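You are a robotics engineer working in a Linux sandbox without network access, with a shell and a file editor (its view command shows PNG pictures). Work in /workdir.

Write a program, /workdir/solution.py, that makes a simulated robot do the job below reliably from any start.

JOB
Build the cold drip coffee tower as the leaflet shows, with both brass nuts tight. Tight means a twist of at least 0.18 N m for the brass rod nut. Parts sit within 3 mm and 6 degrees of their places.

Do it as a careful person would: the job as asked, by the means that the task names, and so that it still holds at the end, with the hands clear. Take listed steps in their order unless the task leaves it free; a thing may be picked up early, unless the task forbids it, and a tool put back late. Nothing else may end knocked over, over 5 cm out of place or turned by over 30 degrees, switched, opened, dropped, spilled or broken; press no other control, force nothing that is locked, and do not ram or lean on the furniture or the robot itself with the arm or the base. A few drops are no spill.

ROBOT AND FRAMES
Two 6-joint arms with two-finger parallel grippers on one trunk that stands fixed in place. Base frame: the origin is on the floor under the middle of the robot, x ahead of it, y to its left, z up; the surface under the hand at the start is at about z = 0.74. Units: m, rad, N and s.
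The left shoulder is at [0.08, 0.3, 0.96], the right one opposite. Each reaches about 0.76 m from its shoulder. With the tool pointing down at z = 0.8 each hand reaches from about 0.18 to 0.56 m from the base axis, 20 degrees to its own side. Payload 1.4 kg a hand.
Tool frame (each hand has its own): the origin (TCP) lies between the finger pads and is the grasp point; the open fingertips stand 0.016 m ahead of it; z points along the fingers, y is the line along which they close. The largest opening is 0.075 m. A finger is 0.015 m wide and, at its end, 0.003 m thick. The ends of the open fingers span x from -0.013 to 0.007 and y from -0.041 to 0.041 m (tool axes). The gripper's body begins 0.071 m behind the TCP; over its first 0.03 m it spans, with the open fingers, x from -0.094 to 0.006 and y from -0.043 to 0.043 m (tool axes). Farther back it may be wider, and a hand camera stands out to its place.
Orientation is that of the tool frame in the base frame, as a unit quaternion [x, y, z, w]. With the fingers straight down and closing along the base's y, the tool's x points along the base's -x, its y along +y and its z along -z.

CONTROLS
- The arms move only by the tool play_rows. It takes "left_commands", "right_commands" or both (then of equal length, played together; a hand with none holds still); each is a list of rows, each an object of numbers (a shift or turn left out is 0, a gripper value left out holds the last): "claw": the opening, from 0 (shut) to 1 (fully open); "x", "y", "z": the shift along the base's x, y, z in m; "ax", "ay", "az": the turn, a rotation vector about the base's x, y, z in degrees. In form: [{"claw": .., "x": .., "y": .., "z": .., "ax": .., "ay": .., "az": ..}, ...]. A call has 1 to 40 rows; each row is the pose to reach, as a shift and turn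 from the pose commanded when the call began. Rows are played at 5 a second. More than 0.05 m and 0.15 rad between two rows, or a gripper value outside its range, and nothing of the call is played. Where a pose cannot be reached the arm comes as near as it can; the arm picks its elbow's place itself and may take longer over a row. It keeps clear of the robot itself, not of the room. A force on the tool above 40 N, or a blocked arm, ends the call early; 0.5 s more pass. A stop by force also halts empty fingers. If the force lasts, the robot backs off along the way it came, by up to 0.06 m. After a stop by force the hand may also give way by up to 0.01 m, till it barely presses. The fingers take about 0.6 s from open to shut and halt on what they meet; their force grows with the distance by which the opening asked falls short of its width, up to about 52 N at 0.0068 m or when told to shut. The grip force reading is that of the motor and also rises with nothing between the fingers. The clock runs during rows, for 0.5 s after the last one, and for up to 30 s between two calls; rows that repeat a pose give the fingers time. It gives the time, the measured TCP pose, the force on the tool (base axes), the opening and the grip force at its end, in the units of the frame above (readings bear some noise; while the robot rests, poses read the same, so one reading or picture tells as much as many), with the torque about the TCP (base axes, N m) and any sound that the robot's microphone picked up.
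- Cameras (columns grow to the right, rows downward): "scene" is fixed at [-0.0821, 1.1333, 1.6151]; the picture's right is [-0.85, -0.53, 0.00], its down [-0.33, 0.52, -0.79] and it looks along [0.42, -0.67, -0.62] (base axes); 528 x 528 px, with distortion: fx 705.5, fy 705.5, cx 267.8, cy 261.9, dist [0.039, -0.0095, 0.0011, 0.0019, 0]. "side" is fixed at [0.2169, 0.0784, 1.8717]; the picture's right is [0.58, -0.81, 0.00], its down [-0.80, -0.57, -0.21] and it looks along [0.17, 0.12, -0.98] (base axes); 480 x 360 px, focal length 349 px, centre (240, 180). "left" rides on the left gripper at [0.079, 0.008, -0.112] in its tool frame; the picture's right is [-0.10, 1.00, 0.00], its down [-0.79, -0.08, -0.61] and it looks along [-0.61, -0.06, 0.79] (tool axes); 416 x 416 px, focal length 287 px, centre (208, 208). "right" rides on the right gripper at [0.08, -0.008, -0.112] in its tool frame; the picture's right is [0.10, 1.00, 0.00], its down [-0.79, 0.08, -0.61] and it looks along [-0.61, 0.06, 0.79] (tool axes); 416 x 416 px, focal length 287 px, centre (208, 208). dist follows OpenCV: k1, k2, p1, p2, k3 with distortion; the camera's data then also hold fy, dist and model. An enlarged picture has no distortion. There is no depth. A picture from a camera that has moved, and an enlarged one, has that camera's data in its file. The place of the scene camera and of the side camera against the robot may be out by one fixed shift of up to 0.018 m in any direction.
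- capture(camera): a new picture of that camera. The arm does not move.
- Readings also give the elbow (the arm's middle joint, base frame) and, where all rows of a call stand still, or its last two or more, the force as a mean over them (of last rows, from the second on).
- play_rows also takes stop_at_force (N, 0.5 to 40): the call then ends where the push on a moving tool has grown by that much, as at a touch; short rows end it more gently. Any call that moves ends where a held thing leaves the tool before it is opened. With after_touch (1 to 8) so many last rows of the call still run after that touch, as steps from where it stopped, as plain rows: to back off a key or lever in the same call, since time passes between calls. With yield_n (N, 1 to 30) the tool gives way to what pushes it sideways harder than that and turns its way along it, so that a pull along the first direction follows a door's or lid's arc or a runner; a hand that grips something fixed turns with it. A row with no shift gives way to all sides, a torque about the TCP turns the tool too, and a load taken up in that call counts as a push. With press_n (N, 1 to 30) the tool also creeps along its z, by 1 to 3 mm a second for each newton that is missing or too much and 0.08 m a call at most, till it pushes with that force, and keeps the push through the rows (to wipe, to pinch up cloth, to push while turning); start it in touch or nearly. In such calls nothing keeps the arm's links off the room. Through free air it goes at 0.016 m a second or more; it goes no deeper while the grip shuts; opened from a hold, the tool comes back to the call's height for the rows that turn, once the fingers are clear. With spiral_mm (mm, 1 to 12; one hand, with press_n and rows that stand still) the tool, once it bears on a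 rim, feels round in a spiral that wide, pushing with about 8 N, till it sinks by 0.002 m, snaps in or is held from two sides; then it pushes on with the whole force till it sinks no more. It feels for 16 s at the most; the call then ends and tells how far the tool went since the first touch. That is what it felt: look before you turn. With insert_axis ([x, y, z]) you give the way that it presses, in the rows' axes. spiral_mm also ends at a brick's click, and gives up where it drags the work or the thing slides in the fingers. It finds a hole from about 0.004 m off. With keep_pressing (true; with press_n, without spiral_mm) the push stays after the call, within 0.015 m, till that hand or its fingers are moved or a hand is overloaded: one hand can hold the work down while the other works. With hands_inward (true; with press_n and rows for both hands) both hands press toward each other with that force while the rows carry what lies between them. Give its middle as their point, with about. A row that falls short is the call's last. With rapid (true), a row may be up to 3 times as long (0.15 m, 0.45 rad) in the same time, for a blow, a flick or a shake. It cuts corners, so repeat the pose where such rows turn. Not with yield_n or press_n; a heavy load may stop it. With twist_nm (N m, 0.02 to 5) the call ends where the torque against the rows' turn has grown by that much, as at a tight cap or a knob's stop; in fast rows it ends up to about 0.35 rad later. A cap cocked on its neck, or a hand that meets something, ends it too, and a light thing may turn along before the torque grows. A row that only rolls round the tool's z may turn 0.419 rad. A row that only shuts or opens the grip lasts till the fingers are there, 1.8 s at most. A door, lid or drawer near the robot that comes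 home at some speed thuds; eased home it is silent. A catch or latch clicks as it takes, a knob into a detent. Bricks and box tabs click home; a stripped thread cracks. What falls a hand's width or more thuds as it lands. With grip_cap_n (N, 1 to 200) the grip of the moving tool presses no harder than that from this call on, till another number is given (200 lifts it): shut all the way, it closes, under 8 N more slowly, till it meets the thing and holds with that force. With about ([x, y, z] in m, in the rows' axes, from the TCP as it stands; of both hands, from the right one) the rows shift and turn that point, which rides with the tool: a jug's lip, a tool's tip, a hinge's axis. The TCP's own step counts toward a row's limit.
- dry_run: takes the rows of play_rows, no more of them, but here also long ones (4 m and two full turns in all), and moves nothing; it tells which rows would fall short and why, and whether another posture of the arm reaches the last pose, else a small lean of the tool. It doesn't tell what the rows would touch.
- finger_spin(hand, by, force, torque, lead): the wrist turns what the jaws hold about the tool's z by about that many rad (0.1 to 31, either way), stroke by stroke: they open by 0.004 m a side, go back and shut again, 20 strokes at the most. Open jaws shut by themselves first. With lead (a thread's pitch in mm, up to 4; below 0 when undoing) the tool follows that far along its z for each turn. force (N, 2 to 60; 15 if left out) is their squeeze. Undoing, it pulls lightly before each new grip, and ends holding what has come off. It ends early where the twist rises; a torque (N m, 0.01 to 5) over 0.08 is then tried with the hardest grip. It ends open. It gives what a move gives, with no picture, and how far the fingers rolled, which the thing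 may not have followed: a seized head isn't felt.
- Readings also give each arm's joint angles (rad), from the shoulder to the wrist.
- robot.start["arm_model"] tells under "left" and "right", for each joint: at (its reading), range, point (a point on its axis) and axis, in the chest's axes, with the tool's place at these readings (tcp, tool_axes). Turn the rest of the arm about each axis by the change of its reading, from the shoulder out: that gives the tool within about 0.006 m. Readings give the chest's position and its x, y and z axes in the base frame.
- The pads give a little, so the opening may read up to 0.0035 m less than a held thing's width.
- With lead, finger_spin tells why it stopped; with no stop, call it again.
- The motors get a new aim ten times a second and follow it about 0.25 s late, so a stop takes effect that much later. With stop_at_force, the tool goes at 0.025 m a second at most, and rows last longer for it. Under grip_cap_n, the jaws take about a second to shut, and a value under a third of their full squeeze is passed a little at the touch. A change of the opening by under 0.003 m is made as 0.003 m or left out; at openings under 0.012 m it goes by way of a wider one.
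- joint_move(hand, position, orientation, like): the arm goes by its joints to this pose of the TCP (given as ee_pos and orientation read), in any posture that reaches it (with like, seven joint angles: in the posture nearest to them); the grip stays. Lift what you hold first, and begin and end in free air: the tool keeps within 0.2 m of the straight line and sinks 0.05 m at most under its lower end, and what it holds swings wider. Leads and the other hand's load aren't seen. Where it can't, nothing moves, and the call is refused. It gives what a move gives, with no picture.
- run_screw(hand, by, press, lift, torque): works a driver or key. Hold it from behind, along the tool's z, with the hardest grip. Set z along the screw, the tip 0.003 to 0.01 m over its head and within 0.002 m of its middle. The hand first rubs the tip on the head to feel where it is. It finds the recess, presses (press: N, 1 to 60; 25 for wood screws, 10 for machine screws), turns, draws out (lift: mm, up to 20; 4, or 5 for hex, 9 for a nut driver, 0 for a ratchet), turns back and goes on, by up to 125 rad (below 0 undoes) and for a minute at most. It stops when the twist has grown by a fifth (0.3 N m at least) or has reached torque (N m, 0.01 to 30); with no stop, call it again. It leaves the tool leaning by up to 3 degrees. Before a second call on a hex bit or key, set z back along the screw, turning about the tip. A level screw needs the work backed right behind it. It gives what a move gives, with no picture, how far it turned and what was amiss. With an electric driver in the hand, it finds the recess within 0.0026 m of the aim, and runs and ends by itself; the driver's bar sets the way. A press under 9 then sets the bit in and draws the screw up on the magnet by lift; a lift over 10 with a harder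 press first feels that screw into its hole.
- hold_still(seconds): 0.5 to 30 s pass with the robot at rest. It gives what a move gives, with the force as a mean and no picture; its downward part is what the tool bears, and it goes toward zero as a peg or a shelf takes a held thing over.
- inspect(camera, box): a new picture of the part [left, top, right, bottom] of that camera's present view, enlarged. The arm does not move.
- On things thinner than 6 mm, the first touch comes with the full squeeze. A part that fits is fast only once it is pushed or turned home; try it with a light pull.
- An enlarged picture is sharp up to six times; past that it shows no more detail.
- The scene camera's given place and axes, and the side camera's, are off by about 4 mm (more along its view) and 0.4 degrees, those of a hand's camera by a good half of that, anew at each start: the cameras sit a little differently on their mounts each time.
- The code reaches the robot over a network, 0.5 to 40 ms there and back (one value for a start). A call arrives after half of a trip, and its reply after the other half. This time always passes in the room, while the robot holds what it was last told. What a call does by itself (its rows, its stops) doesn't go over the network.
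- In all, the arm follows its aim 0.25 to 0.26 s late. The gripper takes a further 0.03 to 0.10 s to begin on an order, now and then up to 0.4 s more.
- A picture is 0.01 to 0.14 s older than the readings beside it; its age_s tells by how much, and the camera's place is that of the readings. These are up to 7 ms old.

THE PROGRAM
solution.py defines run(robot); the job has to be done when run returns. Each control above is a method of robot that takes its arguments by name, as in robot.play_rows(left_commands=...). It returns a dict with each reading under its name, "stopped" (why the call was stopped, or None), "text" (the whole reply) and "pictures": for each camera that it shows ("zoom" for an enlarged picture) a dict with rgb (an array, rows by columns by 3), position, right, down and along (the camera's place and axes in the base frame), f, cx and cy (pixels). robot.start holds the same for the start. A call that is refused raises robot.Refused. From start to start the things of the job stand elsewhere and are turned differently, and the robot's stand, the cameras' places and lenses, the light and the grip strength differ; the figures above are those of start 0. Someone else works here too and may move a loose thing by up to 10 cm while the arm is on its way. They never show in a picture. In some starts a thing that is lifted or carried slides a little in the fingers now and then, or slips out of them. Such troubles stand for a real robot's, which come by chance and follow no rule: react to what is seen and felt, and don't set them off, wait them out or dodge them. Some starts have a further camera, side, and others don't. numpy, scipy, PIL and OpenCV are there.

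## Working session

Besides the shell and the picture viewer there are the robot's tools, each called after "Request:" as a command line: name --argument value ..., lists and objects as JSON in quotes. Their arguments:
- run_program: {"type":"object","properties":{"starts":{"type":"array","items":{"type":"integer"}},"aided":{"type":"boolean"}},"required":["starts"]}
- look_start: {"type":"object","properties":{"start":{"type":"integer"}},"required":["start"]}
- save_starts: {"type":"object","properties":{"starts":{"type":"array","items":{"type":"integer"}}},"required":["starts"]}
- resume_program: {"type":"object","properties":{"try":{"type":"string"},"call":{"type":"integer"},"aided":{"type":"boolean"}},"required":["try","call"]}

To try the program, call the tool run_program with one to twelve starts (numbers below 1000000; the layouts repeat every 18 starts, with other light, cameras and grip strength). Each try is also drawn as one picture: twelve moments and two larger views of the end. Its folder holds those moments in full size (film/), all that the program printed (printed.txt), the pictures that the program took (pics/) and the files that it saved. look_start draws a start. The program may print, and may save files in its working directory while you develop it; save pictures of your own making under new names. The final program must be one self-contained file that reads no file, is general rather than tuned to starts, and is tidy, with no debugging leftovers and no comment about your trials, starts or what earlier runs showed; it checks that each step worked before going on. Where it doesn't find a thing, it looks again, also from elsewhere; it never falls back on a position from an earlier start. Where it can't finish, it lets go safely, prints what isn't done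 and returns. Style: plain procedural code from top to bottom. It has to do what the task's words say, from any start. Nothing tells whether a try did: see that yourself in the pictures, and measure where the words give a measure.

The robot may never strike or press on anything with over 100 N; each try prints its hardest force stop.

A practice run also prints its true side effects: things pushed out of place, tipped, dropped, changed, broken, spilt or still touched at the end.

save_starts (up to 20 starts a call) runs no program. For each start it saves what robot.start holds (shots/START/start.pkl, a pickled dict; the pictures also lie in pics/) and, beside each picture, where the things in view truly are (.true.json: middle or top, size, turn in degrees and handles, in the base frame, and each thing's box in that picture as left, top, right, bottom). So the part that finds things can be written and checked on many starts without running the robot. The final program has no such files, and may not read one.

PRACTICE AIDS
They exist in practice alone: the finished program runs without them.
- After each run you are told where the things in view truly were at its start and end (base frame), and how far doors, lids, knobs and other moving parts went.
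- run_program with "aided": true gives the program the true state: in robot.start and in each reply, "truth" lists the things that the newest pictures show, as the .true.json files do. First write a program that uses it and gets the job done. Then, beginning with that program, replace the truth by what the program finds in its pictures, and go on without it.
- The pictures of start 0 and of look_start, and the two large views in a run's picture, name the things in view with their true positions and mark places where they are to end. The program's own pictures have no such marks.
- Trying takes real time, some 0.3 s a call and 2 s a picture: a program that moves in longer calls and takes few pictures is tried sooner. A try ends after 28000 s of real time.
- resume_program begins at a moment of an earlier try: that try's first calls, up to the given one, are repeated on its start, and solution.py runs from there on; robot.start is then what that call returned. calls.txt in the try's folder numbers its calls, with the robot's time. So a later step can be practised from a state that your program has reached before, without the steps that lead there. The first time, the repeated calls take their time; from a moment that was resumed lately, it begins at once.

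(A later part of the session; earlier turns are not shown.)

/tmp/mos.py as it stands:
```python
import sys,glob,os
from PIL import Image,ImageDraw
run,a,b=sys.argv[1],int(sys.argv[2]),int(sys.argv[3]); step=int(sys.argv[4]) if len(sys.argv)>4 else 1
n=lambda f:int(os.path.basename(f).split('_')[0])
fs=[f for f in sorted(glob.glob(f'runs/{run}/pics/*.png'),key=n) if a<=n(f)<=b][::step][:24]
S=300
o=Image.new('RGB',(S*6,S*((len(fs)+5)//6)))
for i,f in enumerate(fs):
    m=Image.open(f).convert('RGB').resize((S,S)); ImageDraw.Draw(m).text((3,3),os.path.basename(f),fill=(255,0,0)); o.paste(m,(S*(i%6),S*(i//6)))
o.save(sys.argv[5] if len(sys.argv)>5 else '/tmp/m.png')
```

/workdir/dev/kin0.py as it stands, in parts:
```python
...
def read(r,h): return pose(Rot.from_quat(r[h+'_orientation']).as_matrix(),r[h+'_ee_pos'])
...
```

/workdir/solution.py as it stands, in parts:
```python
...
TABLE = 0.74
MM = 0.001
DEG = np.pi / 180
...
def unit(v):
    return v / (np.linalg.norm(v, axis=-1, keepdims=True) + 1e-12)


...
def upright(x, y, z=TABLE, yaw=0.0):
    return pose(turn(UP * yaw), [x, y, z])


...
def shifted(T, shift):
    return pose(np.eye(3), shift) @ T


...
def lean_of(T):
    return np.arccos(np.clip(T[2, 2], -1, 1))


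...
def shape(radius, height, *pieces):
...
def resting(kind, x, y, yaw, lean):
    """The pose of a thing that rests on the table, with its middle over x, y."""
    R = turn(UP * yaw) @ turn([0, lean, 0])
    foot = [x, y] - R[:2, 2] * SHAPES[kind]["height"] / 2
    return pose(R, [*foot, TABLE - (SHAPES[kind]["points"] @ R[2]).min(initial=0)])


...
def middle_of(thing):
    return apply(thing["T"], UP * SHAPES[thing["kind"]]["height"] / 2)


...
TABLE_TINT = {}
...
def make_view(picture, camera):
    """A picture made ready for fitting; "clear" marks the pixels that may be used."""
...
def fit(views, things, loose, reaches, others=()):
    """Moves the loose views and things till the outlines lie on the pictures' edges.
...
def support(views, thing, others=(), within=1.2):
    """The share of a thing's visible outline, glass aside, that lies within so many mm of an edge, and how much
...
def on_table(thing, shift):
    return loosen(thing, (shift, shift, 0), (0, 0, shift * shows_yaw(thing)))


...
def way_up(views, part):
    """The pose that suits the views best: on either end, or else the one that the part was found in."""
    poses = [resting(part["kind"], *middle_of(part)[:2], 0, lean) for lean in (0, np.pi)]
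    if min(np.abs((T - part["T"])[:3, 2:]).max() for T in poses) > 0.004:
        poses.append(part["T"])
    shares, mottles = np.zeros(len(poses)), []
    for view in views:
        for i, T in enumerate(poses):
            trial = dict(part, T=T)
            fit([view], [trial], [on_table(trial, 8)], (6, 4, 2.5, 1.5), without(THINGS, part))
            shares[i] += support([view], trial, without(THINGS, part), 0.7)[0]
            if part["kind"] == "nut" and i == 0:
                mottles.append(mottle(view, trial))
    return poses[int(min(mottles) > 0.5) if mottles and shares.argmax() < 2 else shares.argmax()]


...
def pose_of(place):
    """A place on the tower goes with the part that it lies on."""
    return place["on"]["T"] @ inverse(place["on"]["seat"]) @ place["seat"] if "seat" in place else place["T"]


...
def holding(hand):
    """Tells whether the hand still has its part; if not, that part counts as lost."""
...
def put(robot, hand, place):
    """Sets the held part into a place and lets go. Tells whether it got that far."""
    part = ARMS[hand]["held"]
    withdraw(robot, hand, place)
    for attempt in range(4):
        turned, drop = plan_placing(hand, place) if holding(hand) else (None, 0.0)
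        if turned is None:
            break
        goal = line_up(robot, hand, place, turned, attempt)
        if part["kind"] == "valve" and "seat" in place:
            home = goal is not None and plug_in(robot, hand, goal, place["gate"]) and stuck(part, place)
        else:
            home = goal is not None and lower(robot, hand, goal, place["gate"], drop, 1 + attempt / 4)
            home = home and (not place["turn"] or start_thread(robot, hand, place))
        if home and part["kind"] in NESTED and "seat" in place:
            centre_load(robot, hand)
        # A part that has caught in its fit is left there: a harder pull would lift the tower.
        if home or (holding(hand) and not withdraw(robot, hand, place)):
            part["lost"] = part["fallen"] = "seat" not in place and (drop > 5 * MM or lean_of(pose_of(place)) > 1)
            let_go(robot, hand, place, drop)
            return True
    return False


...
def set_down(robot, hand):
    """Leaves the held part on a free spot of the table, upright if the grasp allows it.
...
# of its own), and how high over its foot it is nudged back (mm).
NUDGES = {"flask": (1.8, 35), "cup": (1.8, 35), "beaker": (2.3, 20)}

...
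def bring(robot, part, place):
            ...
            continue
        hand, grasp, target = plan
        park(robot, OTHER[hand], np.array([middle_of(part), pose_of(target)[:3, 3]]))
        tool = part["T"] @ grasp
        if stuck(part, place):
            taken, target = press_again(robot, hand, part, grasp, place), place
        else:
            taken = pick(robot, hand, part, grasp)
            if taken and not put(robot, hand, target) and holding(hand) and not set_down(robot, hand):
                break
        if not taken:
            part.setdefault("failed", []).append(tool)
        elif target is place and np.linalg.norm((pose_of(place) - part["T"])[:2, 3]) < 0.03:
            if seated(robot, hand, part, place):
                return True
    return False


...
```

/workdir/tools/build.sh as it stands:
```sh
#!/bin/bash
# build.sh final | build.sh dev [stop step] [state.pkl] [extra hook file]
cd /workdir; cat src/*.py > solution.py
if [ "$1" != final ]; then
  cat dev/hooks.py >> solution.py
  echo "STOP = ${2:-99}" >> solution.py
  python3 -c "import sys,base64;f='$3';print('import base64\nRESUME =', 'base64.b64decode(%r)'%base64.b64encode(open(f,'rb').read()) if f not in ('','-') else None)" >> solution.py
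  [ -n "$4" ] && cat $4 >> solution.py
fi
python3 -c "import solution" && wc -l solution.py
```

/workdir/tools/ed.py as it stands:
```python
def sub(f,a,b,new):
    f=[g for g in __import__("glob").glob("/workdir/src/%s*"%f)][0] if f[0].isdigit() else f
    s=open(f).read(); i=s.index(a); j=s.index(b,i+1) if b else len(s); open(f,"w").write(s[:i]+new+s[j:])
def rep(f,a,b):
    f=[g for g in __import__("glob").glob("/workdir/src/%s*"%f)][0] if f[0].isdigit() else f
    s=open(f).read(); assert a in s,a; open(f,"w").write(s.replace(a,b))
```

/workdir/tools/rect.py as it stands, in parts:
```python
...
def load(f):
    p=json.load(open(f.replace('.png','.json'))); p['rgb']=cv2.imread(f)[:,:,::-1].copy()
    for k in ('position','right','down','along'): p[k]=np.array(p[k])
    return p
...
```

View /tmp/m.png

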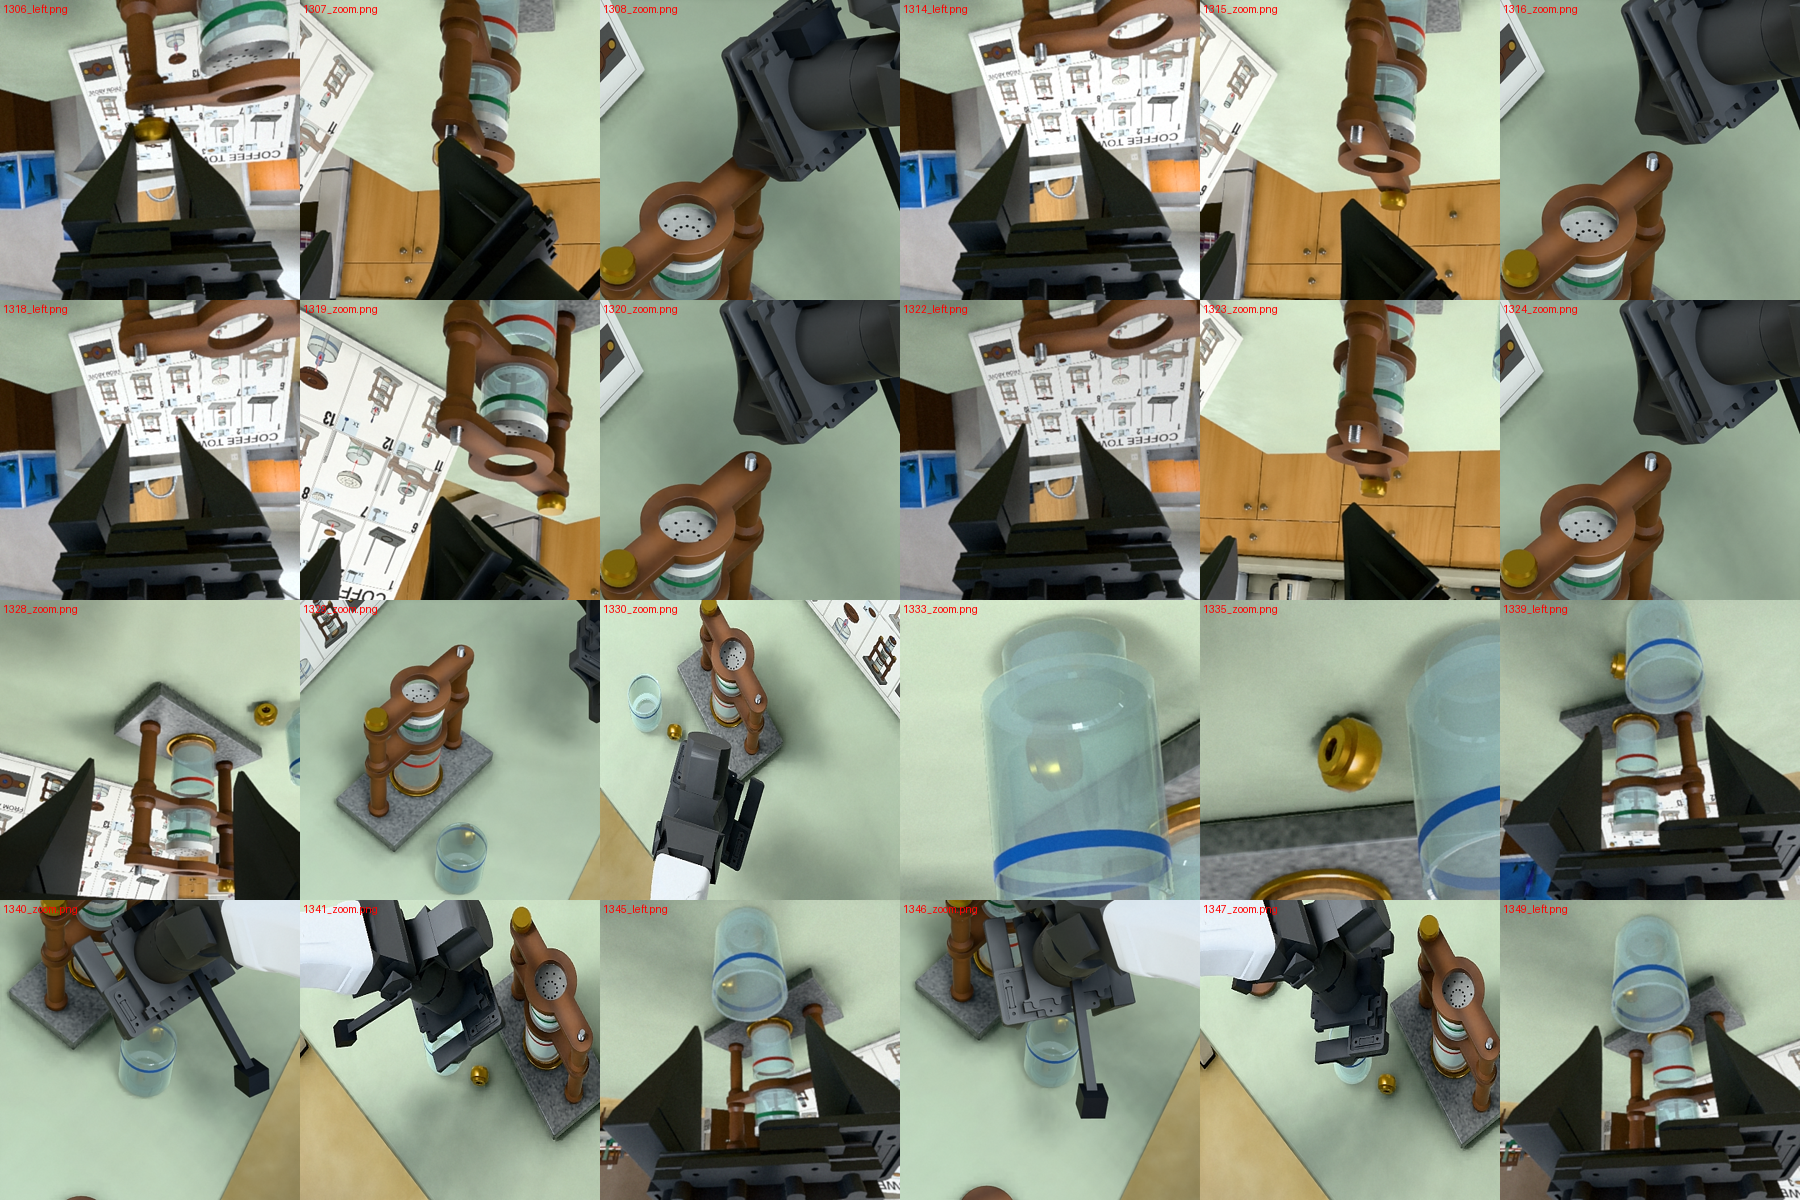

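View /tmp/m2.png

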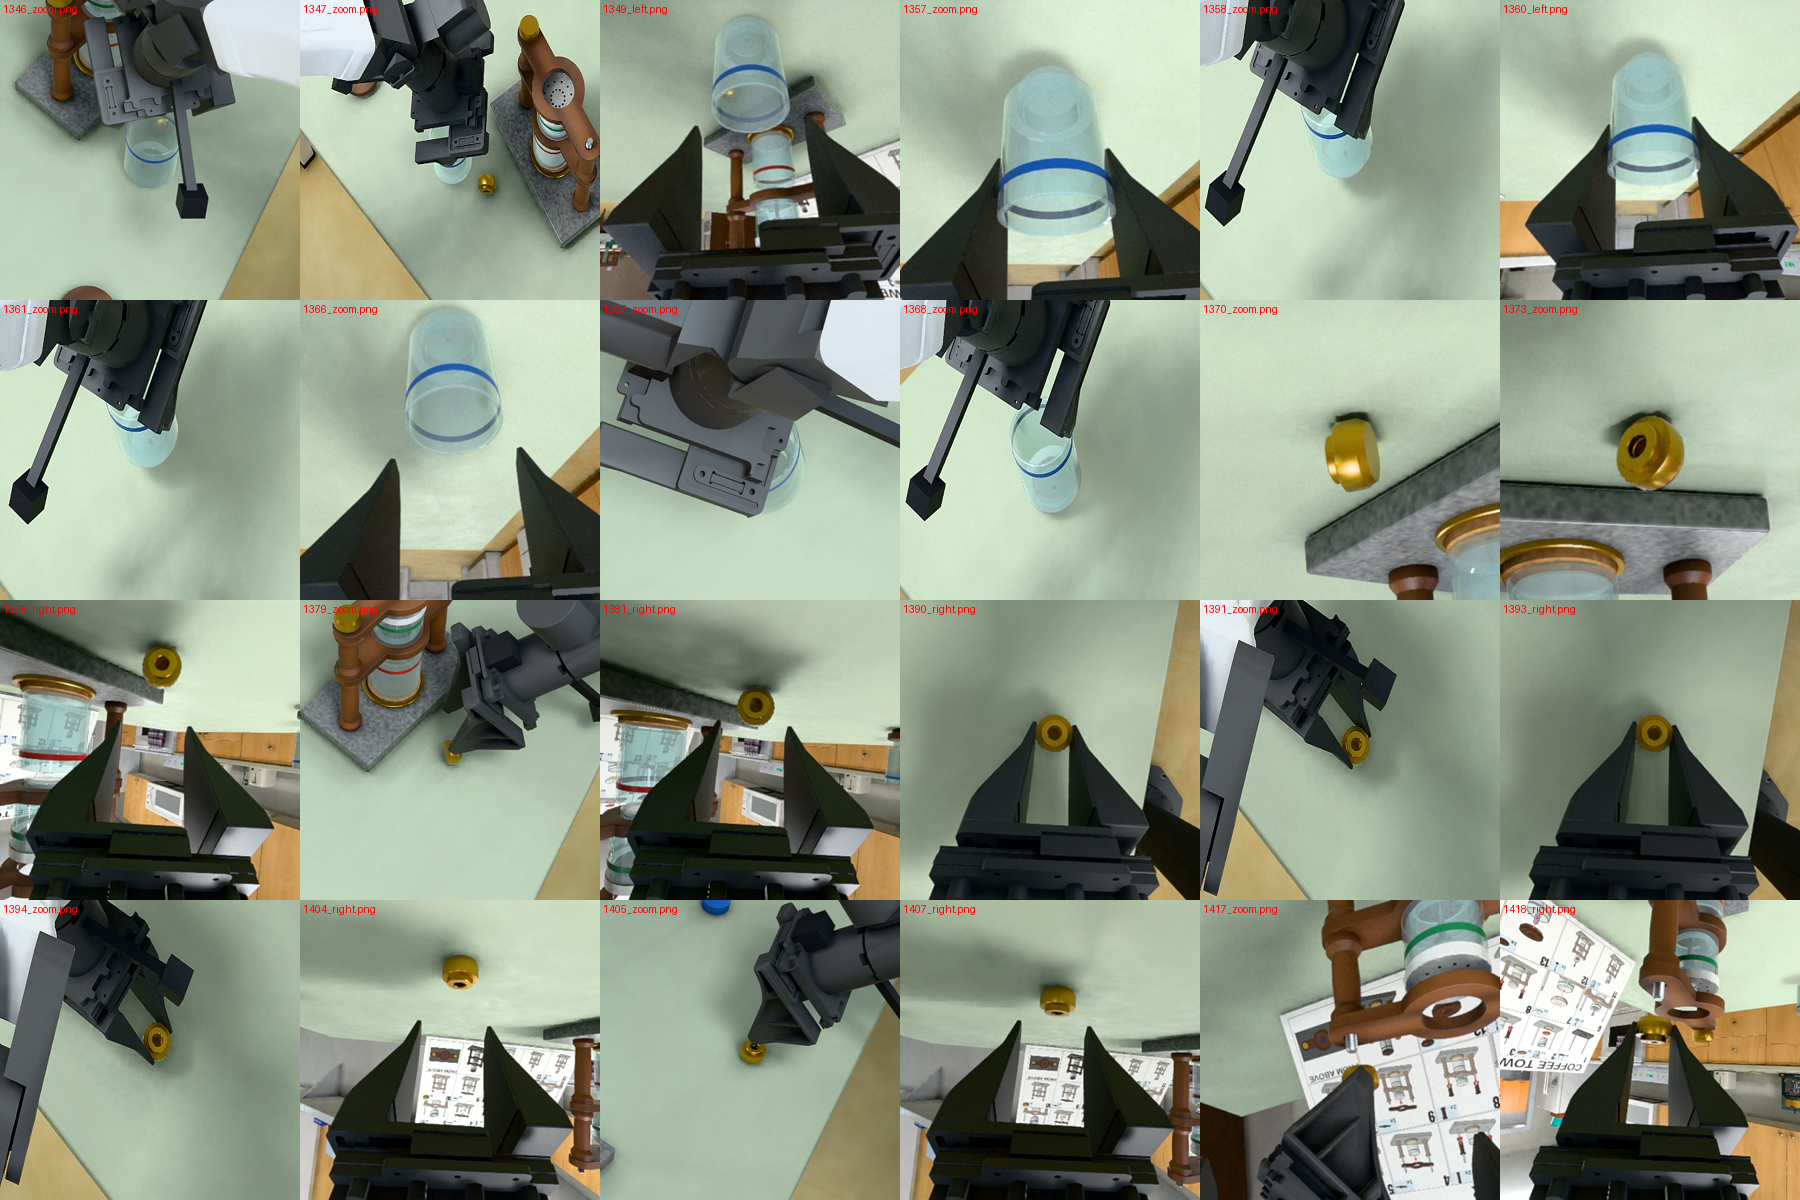

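```bash
cd /workdir; grep -h -B1 "recentre\|nudge" runs/039_start30[0-7]/log.txt runs/035_*/log.txt | grep -E "refit cup|nudge" | cut -c1-70 | head -40; for d in runs/041* runs/042*; do echo -n "$(basename $d) "; tail -n 110 $d/calls.txt | awk '{printf "%s", substr($4,1,1)}'; echo; done; sed -n '/^def make_view/,/^def /p' src/*.py; sed -n '/^def on_table/,/^def /p' src/*.py; sed -n '/^def support/,/^def /p' src/*.py; cat runs/042_start321/pics/1370_zoom.json; grep -n "^TOPPLED\|^TABLE\b" src/*.py; grep -n '"nut"' src/20_shapes.py; python3 /tmp/mos.py 042_start321 1259 1308 1 /tmp/m.png
```

```text
041_start308 pppppicippppppppicippppppppppppppppicippjpciipcpppppppppciiippppciiippppppppppppppciiippiiiippiiiippiiiippjppj
041_start309 pppicipppppppppppppppppppppppppppppicippjpciipcppppppppppppciiippciiipppppppppppppciiippiiiippiiiippiiiippjppj
041_start310 jpcipcpppppcipppppppppppppppcijpciipcppppppppciipppppppppciipppciipppppppppppppppciippiiiipjpiiiijppiiiippjppj
041_start311 ciippppppppppppppppppppppppppppppppppppciippjpcipcppppppppppciipppciippppppppppppppciippiiiippiiiippiiiippjppj
041_start312 pppppppppicipppppppppppppppppppppppppppicippjpciipcpppppppppciipppppciiippppppppppciiippiiiippiiiippiiiippjppj
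041_start313 jpciipcppppciipppppppppppppppppciippciiippjpciipcpppppppppciiipppciiipppppppppppppciiippiiiippiiiippiiiippjppj
041_start314 piciippppppppiciipiciippppppppppppppppiciippjpciipcppppppppppppiciippiciipppppppppiciippiiiippiiiippiiiippjppj
041_start315 pppppppppppciiippjpciipcpppppppppjppiiijpciipcppppppppppciipciipppppppppppppppppppciiippiiiippiiiippiiiippjppj
042_start316 ipppppppppppciiipjpciipcpppppppjjpiiippjjiiiiiiiiiiiiiiiiiippcppcpcpcpcpjppcpcpcpcpcpcpjppiiippiiiipiiiippjppj
042_start317 ppjpcipcpppppppppiiipppppiiippppppppppppppicippjpcipcpppppppppciippciipppppppppppppciippiiiippiiiippiiiippjppj
042_start318 piiiipppppppppppppppppppppppppiciippjpcipcpppppppppciipppppppciippciippppppppppppppciippiiiippiiiippiiiippjppj
042_start319 ippjpciipcppppciipppppppppppciippjpciipjpciipcpppppppppciiippppppciiipciiippppppppciiippiiiippiiiippiiiippjppj
042_start320 ciipiciipiciipiciipiciipiciipiciipiciipiciipiciipiciipiciipiciipiciipiciipiciipiciipppppiiiippiiiippiiiippjppj
042_start321 ppppppicipicippicippppppppppicippicipppppppicipicippicippppppppicipppppicippicipicipppicipppicipppppppjpcipjpj
042_start322 pjpppciiipciiipciiipciiipciiipciiipciiipciiipciiipciiipciiipciiipciiipciiipciiipciiippppiiiippiiiippiiiippjppj
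042_start323 iipcppppppppppiiippppppiiippppppppppppppppicippjpciipcpppppppppciippciippppppppppppciippiiiippiiiippiiiippjppj
def make_view(picture, camera):
    """A picture made ready for fitting; "clear" marks the pixels that may be used."""
    rgb = picture["rgb"].astype(np.float32)
    clear = np.zeros(rgb.shape[:2], np.uint8)
    clear[3:-3, 3:-3] = 1
    return dict(lens_of(picture), camera=camera, clear=clear, rgb=cv2.GaussianBlur(rgb, (0, 0), 0.7),
                maps=material_maps(rgb, TABLE_TINT[camera]))


def cover(view, centres, radii):
def on_table(thing, shift):
    return loosen(thing, (shift, shift, 0), (0, 0, shift * shows_yaw(thing)))


def in_the_air(thing, shift=3):
def support(views, thing, others=(), within=1.2):
    """The share of a thing's visible outline, glass aside, that lies within so many mm of an edge, and how much
    of it is visible, in whole outlines. Sharper views count for more, and what is missed behind glass for less."""
    good, asked, visible = 0.0, 1e-9, 0.0
    for view in [view for view in views if in_sight(view, thing)]:
        eye, scale, edge = view["T"][:3, 3], pixels_per_mm(view, thing), outline(view, thing, others)
        tolerance = max(1.5, within * scale)
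        # A vessel's band vanishes when seen end-on.
        breadth = np.linalg.norm(np.cross(unit(middle_of(thing) - eye), thing["T"][:3, 2])) if is_vessel(thing) else 1
        weight = min(scale * breadth, 1.5) ** 2
        veiled = np.zeros(len(edge[0]), bool)
        for vessel in filter(is_vessel, [thing, *others]):
            veiled |= crossed(vessel, eye, edge[0] + edge[1] * 0.7 * MM, edge[2], None)
        for chosen, blame in ((~veiled, 1.0), (veiled, 0.25)):
            match = find_edges(view, [part[chosen & (edge[2] != GLASS)] for part in edge], int(2 * tolerance))
            if match:
                hits = (np.abs(match["offset"]) < tolerance).sum()
                good += weight * hits
                asked += weight * (hits + blame * (match["asked"] - hits))
                visible += match["asked"] / (outline(view, thing)[2] != GLASS).sum()
    return good / asked, visible


def grid(reach, step, u=(1.0, 0, 0), v=(0, 1.0, 0)):
{"position": [0.3549, 0.3745, 0.9058], "right": [0.9424, 0.3183, 0.103], "down": [-0.0668, -0.1226, 0.9902], "along": [0.3279, -0.94, -0.0943], "f": 1326.2, "cx": 164.1, "cy": 628.6, "age_s": 0.021}src/10_head.py:9:TABLE = 0.74
src/20_shapes.py:128:TOPPLED_SIEVE = shape(16, 43, tube(0, 16, 0, 3, STEEL), tube(0, 2, 3, 29, WHITE), tube(0, 6, 29, 43, WHITE, 2.5))
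src/20_shapes.py:130:TOPPLED = {"beaker": (90, 180), "cup": (90, 65, 180), "flask": (90, 180), "nut": (90,), "long": (90,), "short": (90,),
118:    "nut": shape(13, 16, lathe([(0, 0), (9, 0), (9, 4), (12.5, 4), (12.5, 13), (10.5, 16), (0, 16)], BRASS)),
130:TOPPLED = {"beaker": (90, 180), "cup": (90, 65, 180), "flask": (90, 180), "nut": (90,), "long": (90,), "short": (90,),
```

View /tmp/m.png

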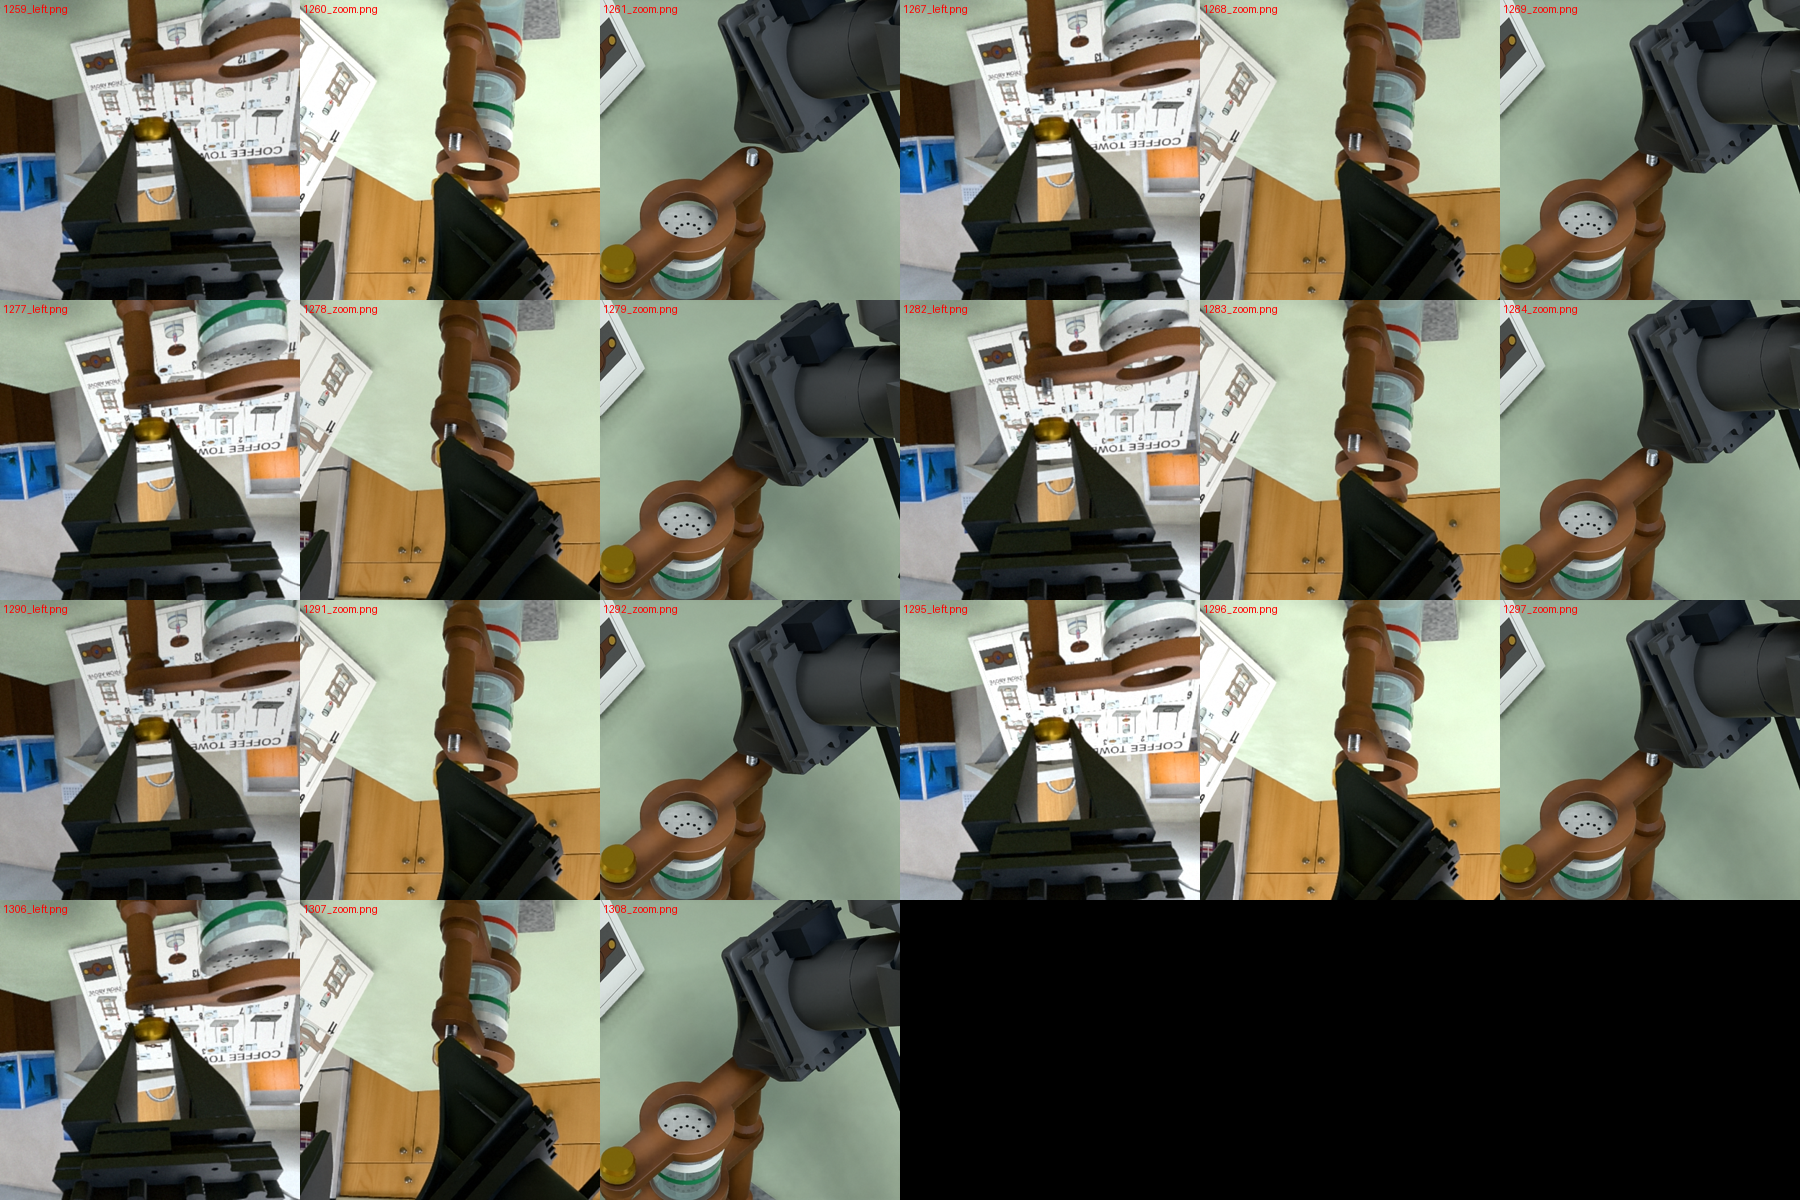

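```bash
cd /workdir; python3 - <<'E'
exec(open('tools/ed.py').read())
rep('80','''            part["lost"] = part["fallen"] = "seat" not in place and (drop > 5 * MM or lean_of(pose_of(place)) > 1)
''','''            part["lost"] = "seat" not in place and (drop > 5 * MM or lean_of(pose_of(place)) > 1)
            part["fallen"] = part["lost"] or part.get("fallen")
''')
rep('90','''            if taken and not put(robot, hand, target) and holding(hand) and not set_down(robot, hand):
                break
''','''            if taken and not put(robot, hand, target):
                # A part that doesn't fit may be the wrong way up.
                part["fallen"] = True
                if holding(hand) and not set_down(robot, hand):
                    break
''')
rep('65','''on either end, or else the one that the part was found in."""''','''on either end, or else as the part was found, pointing either way."""''')
rep('65','''        poses.append(part["T"])
''','''        poses += [upright(*middle_of(part), yaw) @ shifted(part["T"], -middle_of(part)) for yaw in (0, np.pi)]
''')
rep('87','"cup": (1.8, 35)','"cup": (1.4, 35)')
E
tools/build.sh final; awk 'length>130' solution.py; cat > /tmp/t.py <<'E'
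import sys,json; sys.path.insert(0,'/workdir')
from solution import *
import solution as S
from PIL import Image
for n,px in (('1370',(152,155)),('1373',(150,152)),('1335',(150,152))):
    d=json.load(open(f'runs/042_start321/pics/{n}_zoom.json')); d['rgb']=np.array(Image.open(f'runs/042_start321/pics/{n}_zoom.png').convert('RGB'))
    t=np.median(d['rgb'][:60,:100].reshape(-1,3),0); S.TABLE_TINT['left']=t/t.mean()
    v=make_view(d,'left'); u=np.array(px)*d['rgb'].shape[0]/300
    ray=unit(np.array(d['along'])+(u[0]-d['cx'])/d['f']*np.array(d['right'])+(u[1]-d['cy'])/d['f']*np.array(d['down']))
    best=[]
    for dist in (0.34,0.37,0.40,0.43,0.46,0.49):
        w=dict(v,T=shifted(v['T'],np.r_[0.45,0,TABLE+0.0125]-(v['T'][:3,3]+ray*dist)))
        for yaw in range(0,360,45):
            th={'kind':'nut','T':resting('nut',0.45,0,yaw*DEG,np.pi/2)}
            fit([w],[th],[on_table(th,8)],(6,4,2.5,1.5),[])
            best.append((support([w],th,[],0.7)[0],dist,yaw,th['T'],w))
    best.sort(key=lambda b:-b[0]); print(n,[(round(b[0],2),b[1],round(np.degrees(np.arctan2(b[3][1,2],b[3][0,2])))) for b in best[:8]])
    T,w=best[0][3:]; p={'kind':'nut','T':T}; p['T']=upright(*middle_of(p),np.pi)@shifted(T,-middle_of(p))
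    print(' flipped',p['T'][:3,2].round(2),'->',way_up([w],p)[:3,2].round(2))
E
grep -n "TABLE_TINT\[.*= " solution.py; timeout 40 python3 /tmp/t.py; diff solution.py /tmp/solution_041.py
```

```text
2466 solution.py
1368:    TABLE_TINT[hand] = table_tint(np.hstack([picture["rgb"] for picture, _ in shots]))
1421:            FIXED_CAMERAS[camera], TABLE_TINT[camera] = lens_of(picture), table_tint(picture["rgb"])
1370 [(np.float64(0.0), 0.34, 0), (np.float64(0.0), 0.34, 45), (np.float64(0.0), 0.34, 90), (np.float64(0.0), 0.34, 135), (np.float64(0.0), 0.34, 180), (np.float64(0.0), 0.34, -135), (np.float64(0.0), 0.34, -90), (np.float64(0.0), 0.34, -45)]
 flipped [-1.  0.  0.] -> [ 0.  0. -1.]
1373 [(np.float64(0.23), 0.46, 40), (np.float64(0.23), 0.49, 40), (np.float64(0.19), 0.43, 42), (np.float64(0.19), 0.46, 135), (np.float64(0.19), 0.49, 135), (np.float64(0.18), 0.4, 40), (np.float64(0.16), 0.34, 41), (np.float64(0.16), 0.37, 41)]
 flipped [-0.76 -0.65  0.  ] -> [0.76 0.65 0.  ]
1335 [(np.float64(0.0), 0.34, 0), (np.float64(0.0), 0.34, 45), (np.float64(0.0), 0.34, 90), (np.float64(0.0), 0.34, 135), (np.float64(0.0), 0.34, 180), (np.float64(0.0), 0.34, -135), (np.float64(0.0), 0.34, -90), (np.float64(0.0), 0.34, -45)]
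 flipped [-1.  0.  0.] -> [ 0.  0. -1.]
1613c1613
<     """The pose that suits the views best: on either end, or else as the part was found, pointing either way."""
---
>     """The pose that suits the views best: on either end, or else the one that the part was found in."""
1616c1616
<         poses += [upright(*middle_of(part), yaw) @ shifted(part["T"], -middle_of(part)) for yaw in (0, np.pi)]
---
>         poses.append(part["T"])
2069,2070c2069
<             part["lost"] = "seat" not in place and (drop > 5 * MM or lean_of(pose_of(place)) > 1)
<             part["fallen"] = part["lost"] or part.get("fallen")
---
>             part["lost"] = part["fallen"] = "seat" not in place and (drop > 5 * MM or lean_of(pose_of(place)) > 1)
2278c2277
< NUDGES = {"flask": (1.8, 35), "cup": (1.4, 35), "beaker": (2.3, 20)}
---
> NUDGES = {"flask": (1.8, 35), "cup": (1.8, 35), "beaker": (2.3, 20)}
2407,2411c2406,2407
<             if taken and not put(robot, hand, target):
<                 # A part that doesn't fit may be the wrong way up.
<                 part["fallen"] = True
<                 if holding(hand) and not set_down(robot, hand):
<                     break
---
>             if taken and not put(robot, hand, target) and holding(hand) and not set_down(robot, hand):
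>                 break
```

```bash
cd /workdir; sed -i "s|t=np.median.*|S.TABLE_TINT['left']=table_tint(d['rgb']); print(d['rgb'].shape,d['f'])|; s|for dist in (.*):|for dist in (0.22,0.26,0.30,0.34,0.38,0.42):|; s|round(b\[0\],2)|round(float(b[0]),2)|" /tmp/t.py; timeout 25 python3 /tmp/t.py
```

```text
(416, 416, 3) 1326.2
1370 [(0.98, 0.38, 37), (0.98, 0.38, 40), (0.76, 0.38, -143), (0.62, 0.34, 30), (0.6, 0.34, 31), (0.6, 0.34, -151), (0.55, 0.34, -163), (0.55, 0.34, -149)]
 flipped [-0.8  -0.61  0.  ] -> [0.8  0.61 0.  ]
(416, 416, 3) 954.9
1373 [(0.7, 0.26, 67), (0.7, 0.26, -127), (0.69, 0.26, 56), (0.69, 0.26, -117), (0.68, 0.3, -36), (0.67, 0.26, -44), (0.65, 0.3, 71), (0.63, 0.26, 136)]
 flipped [-0.4  -0.92  0.  ] -> [0.4  0.92 0.  ]
(416, 416, 3) 1438.1
1335 [(0.89, 0.42, 34), (0.81, 0.42, -147), (0.66, 0.42, -178), (0.65, 0.42, -42), (0.64, 0.38, 48), (0.63, 0.42, -76), (0.62, 0.38, -131), (0.62, 0.38, -137)]
 flipped [-0.83 -0.56  0.  ] -> [0.83 0.56 0.  ]
```

```bash
cd /workdir; for r in 020 021 022 023 024 025 026 027 028 029 030 031 033 036 037 038 039 040; do echo -n "$r: "; for d in runs/${r}_*; do [ -f $d/log.txt ] && grep "==== STEP" $d/log.txt | awk 'NR==1{a=$2;b=$NF} END{if(NR)printf "%s-%s/%s-%s  ", a,$2,b,$NF}'; done; echo; done
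```

```text
020: 223-1575/367-4044  168-995/313-1731  163-163/252-252  164-2271/294-5660  169-241/310-401  
021: 171-421/drop-drop  165-248/far-drop  165-429/drop-drop  170-258/far-flip  
022: 169-1933/472-5515  165-471/435-891  166-782/451-1481  163-1943/402-5588  166-280/flip-drop  165-383/flip-flip  166-2226/435-5902  172-2110/458-5737  
023: 177-251/valve-lid  153-537/184-616  159-398/spreader-lid  166-239/valve-lid  165-220/valve-lid  167-239/valve-lid  176-230/valve-lid  
024: 158-1784/238-3337  209-2154/256-3794  327-2093/388-3647  151-2197/220-3761  157-1891/237-3428  161-1903/243-3453  157-1952/229-3441  152-1174/193-1460  
025: 169-2006/310-3030  163-2142/316-3166  166-1876/312-2759  165-165/310-310  164-2348/254-3369  176-2027/305-3039  162-1077/318-1232  164-1890/326-2743  
026: 254-2180/438-3277  164-1961/388-3045  167-1951/320-2907  164-1941/376-3051  165-734/367-902  168-2015/392-3176  167-2507/379-3963  166-2034/376-3077  
027: 164-2238/318-3067  165-2134/288-2830  161-161/301-301  166-2417/304-3111  164-774/272-832  165-757/319-845  167-2227/298-2371  
028: 164-2017/286-3387  165-1932/296-3134  165-1956/265-3113  219-2085/311-3308  164-1998/304-3232  161-2176/256-3489  171-2376/286-3838  166-2235/320-3553  
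029: 168-244/422-497  166-2749/492-4152  172-2760/484-4122  167-247/494-569  165-2345/485-3760  170-2706/405-3980  169-2985/395-4375  167-2549/354-3921  
030: 168-2362/346-3809  164-164/366-366  227-2388/373-3717  168-2155/341-3631  168-1897/331-3316  165-2155/324-3438  164-2556/306-4063  166-2492/310-3783  
031: 164-164/452-452  166-166/449-449  167-167/457-457  165-165/515-515  166-166/400-400  164-164/362-362  
033: 0-STEP',/2373-r  
036: 0-STEP',/2367-r  
037: 0-0/0-0  
038: 0-0/2317-2317  
039: 171-1970/294-2867  168-1986/252-2802  172-1998/352-2911  167-3060/245-4228  169-2086/304-3089  168-1918/267-2679  166-1986/266-2698  229-1998/290-2851  
040: 173-717/272-743  170-676/274-718  173-750/298-809  170-1439/280-1400  168-786/267-794  251-795/309-803  
```

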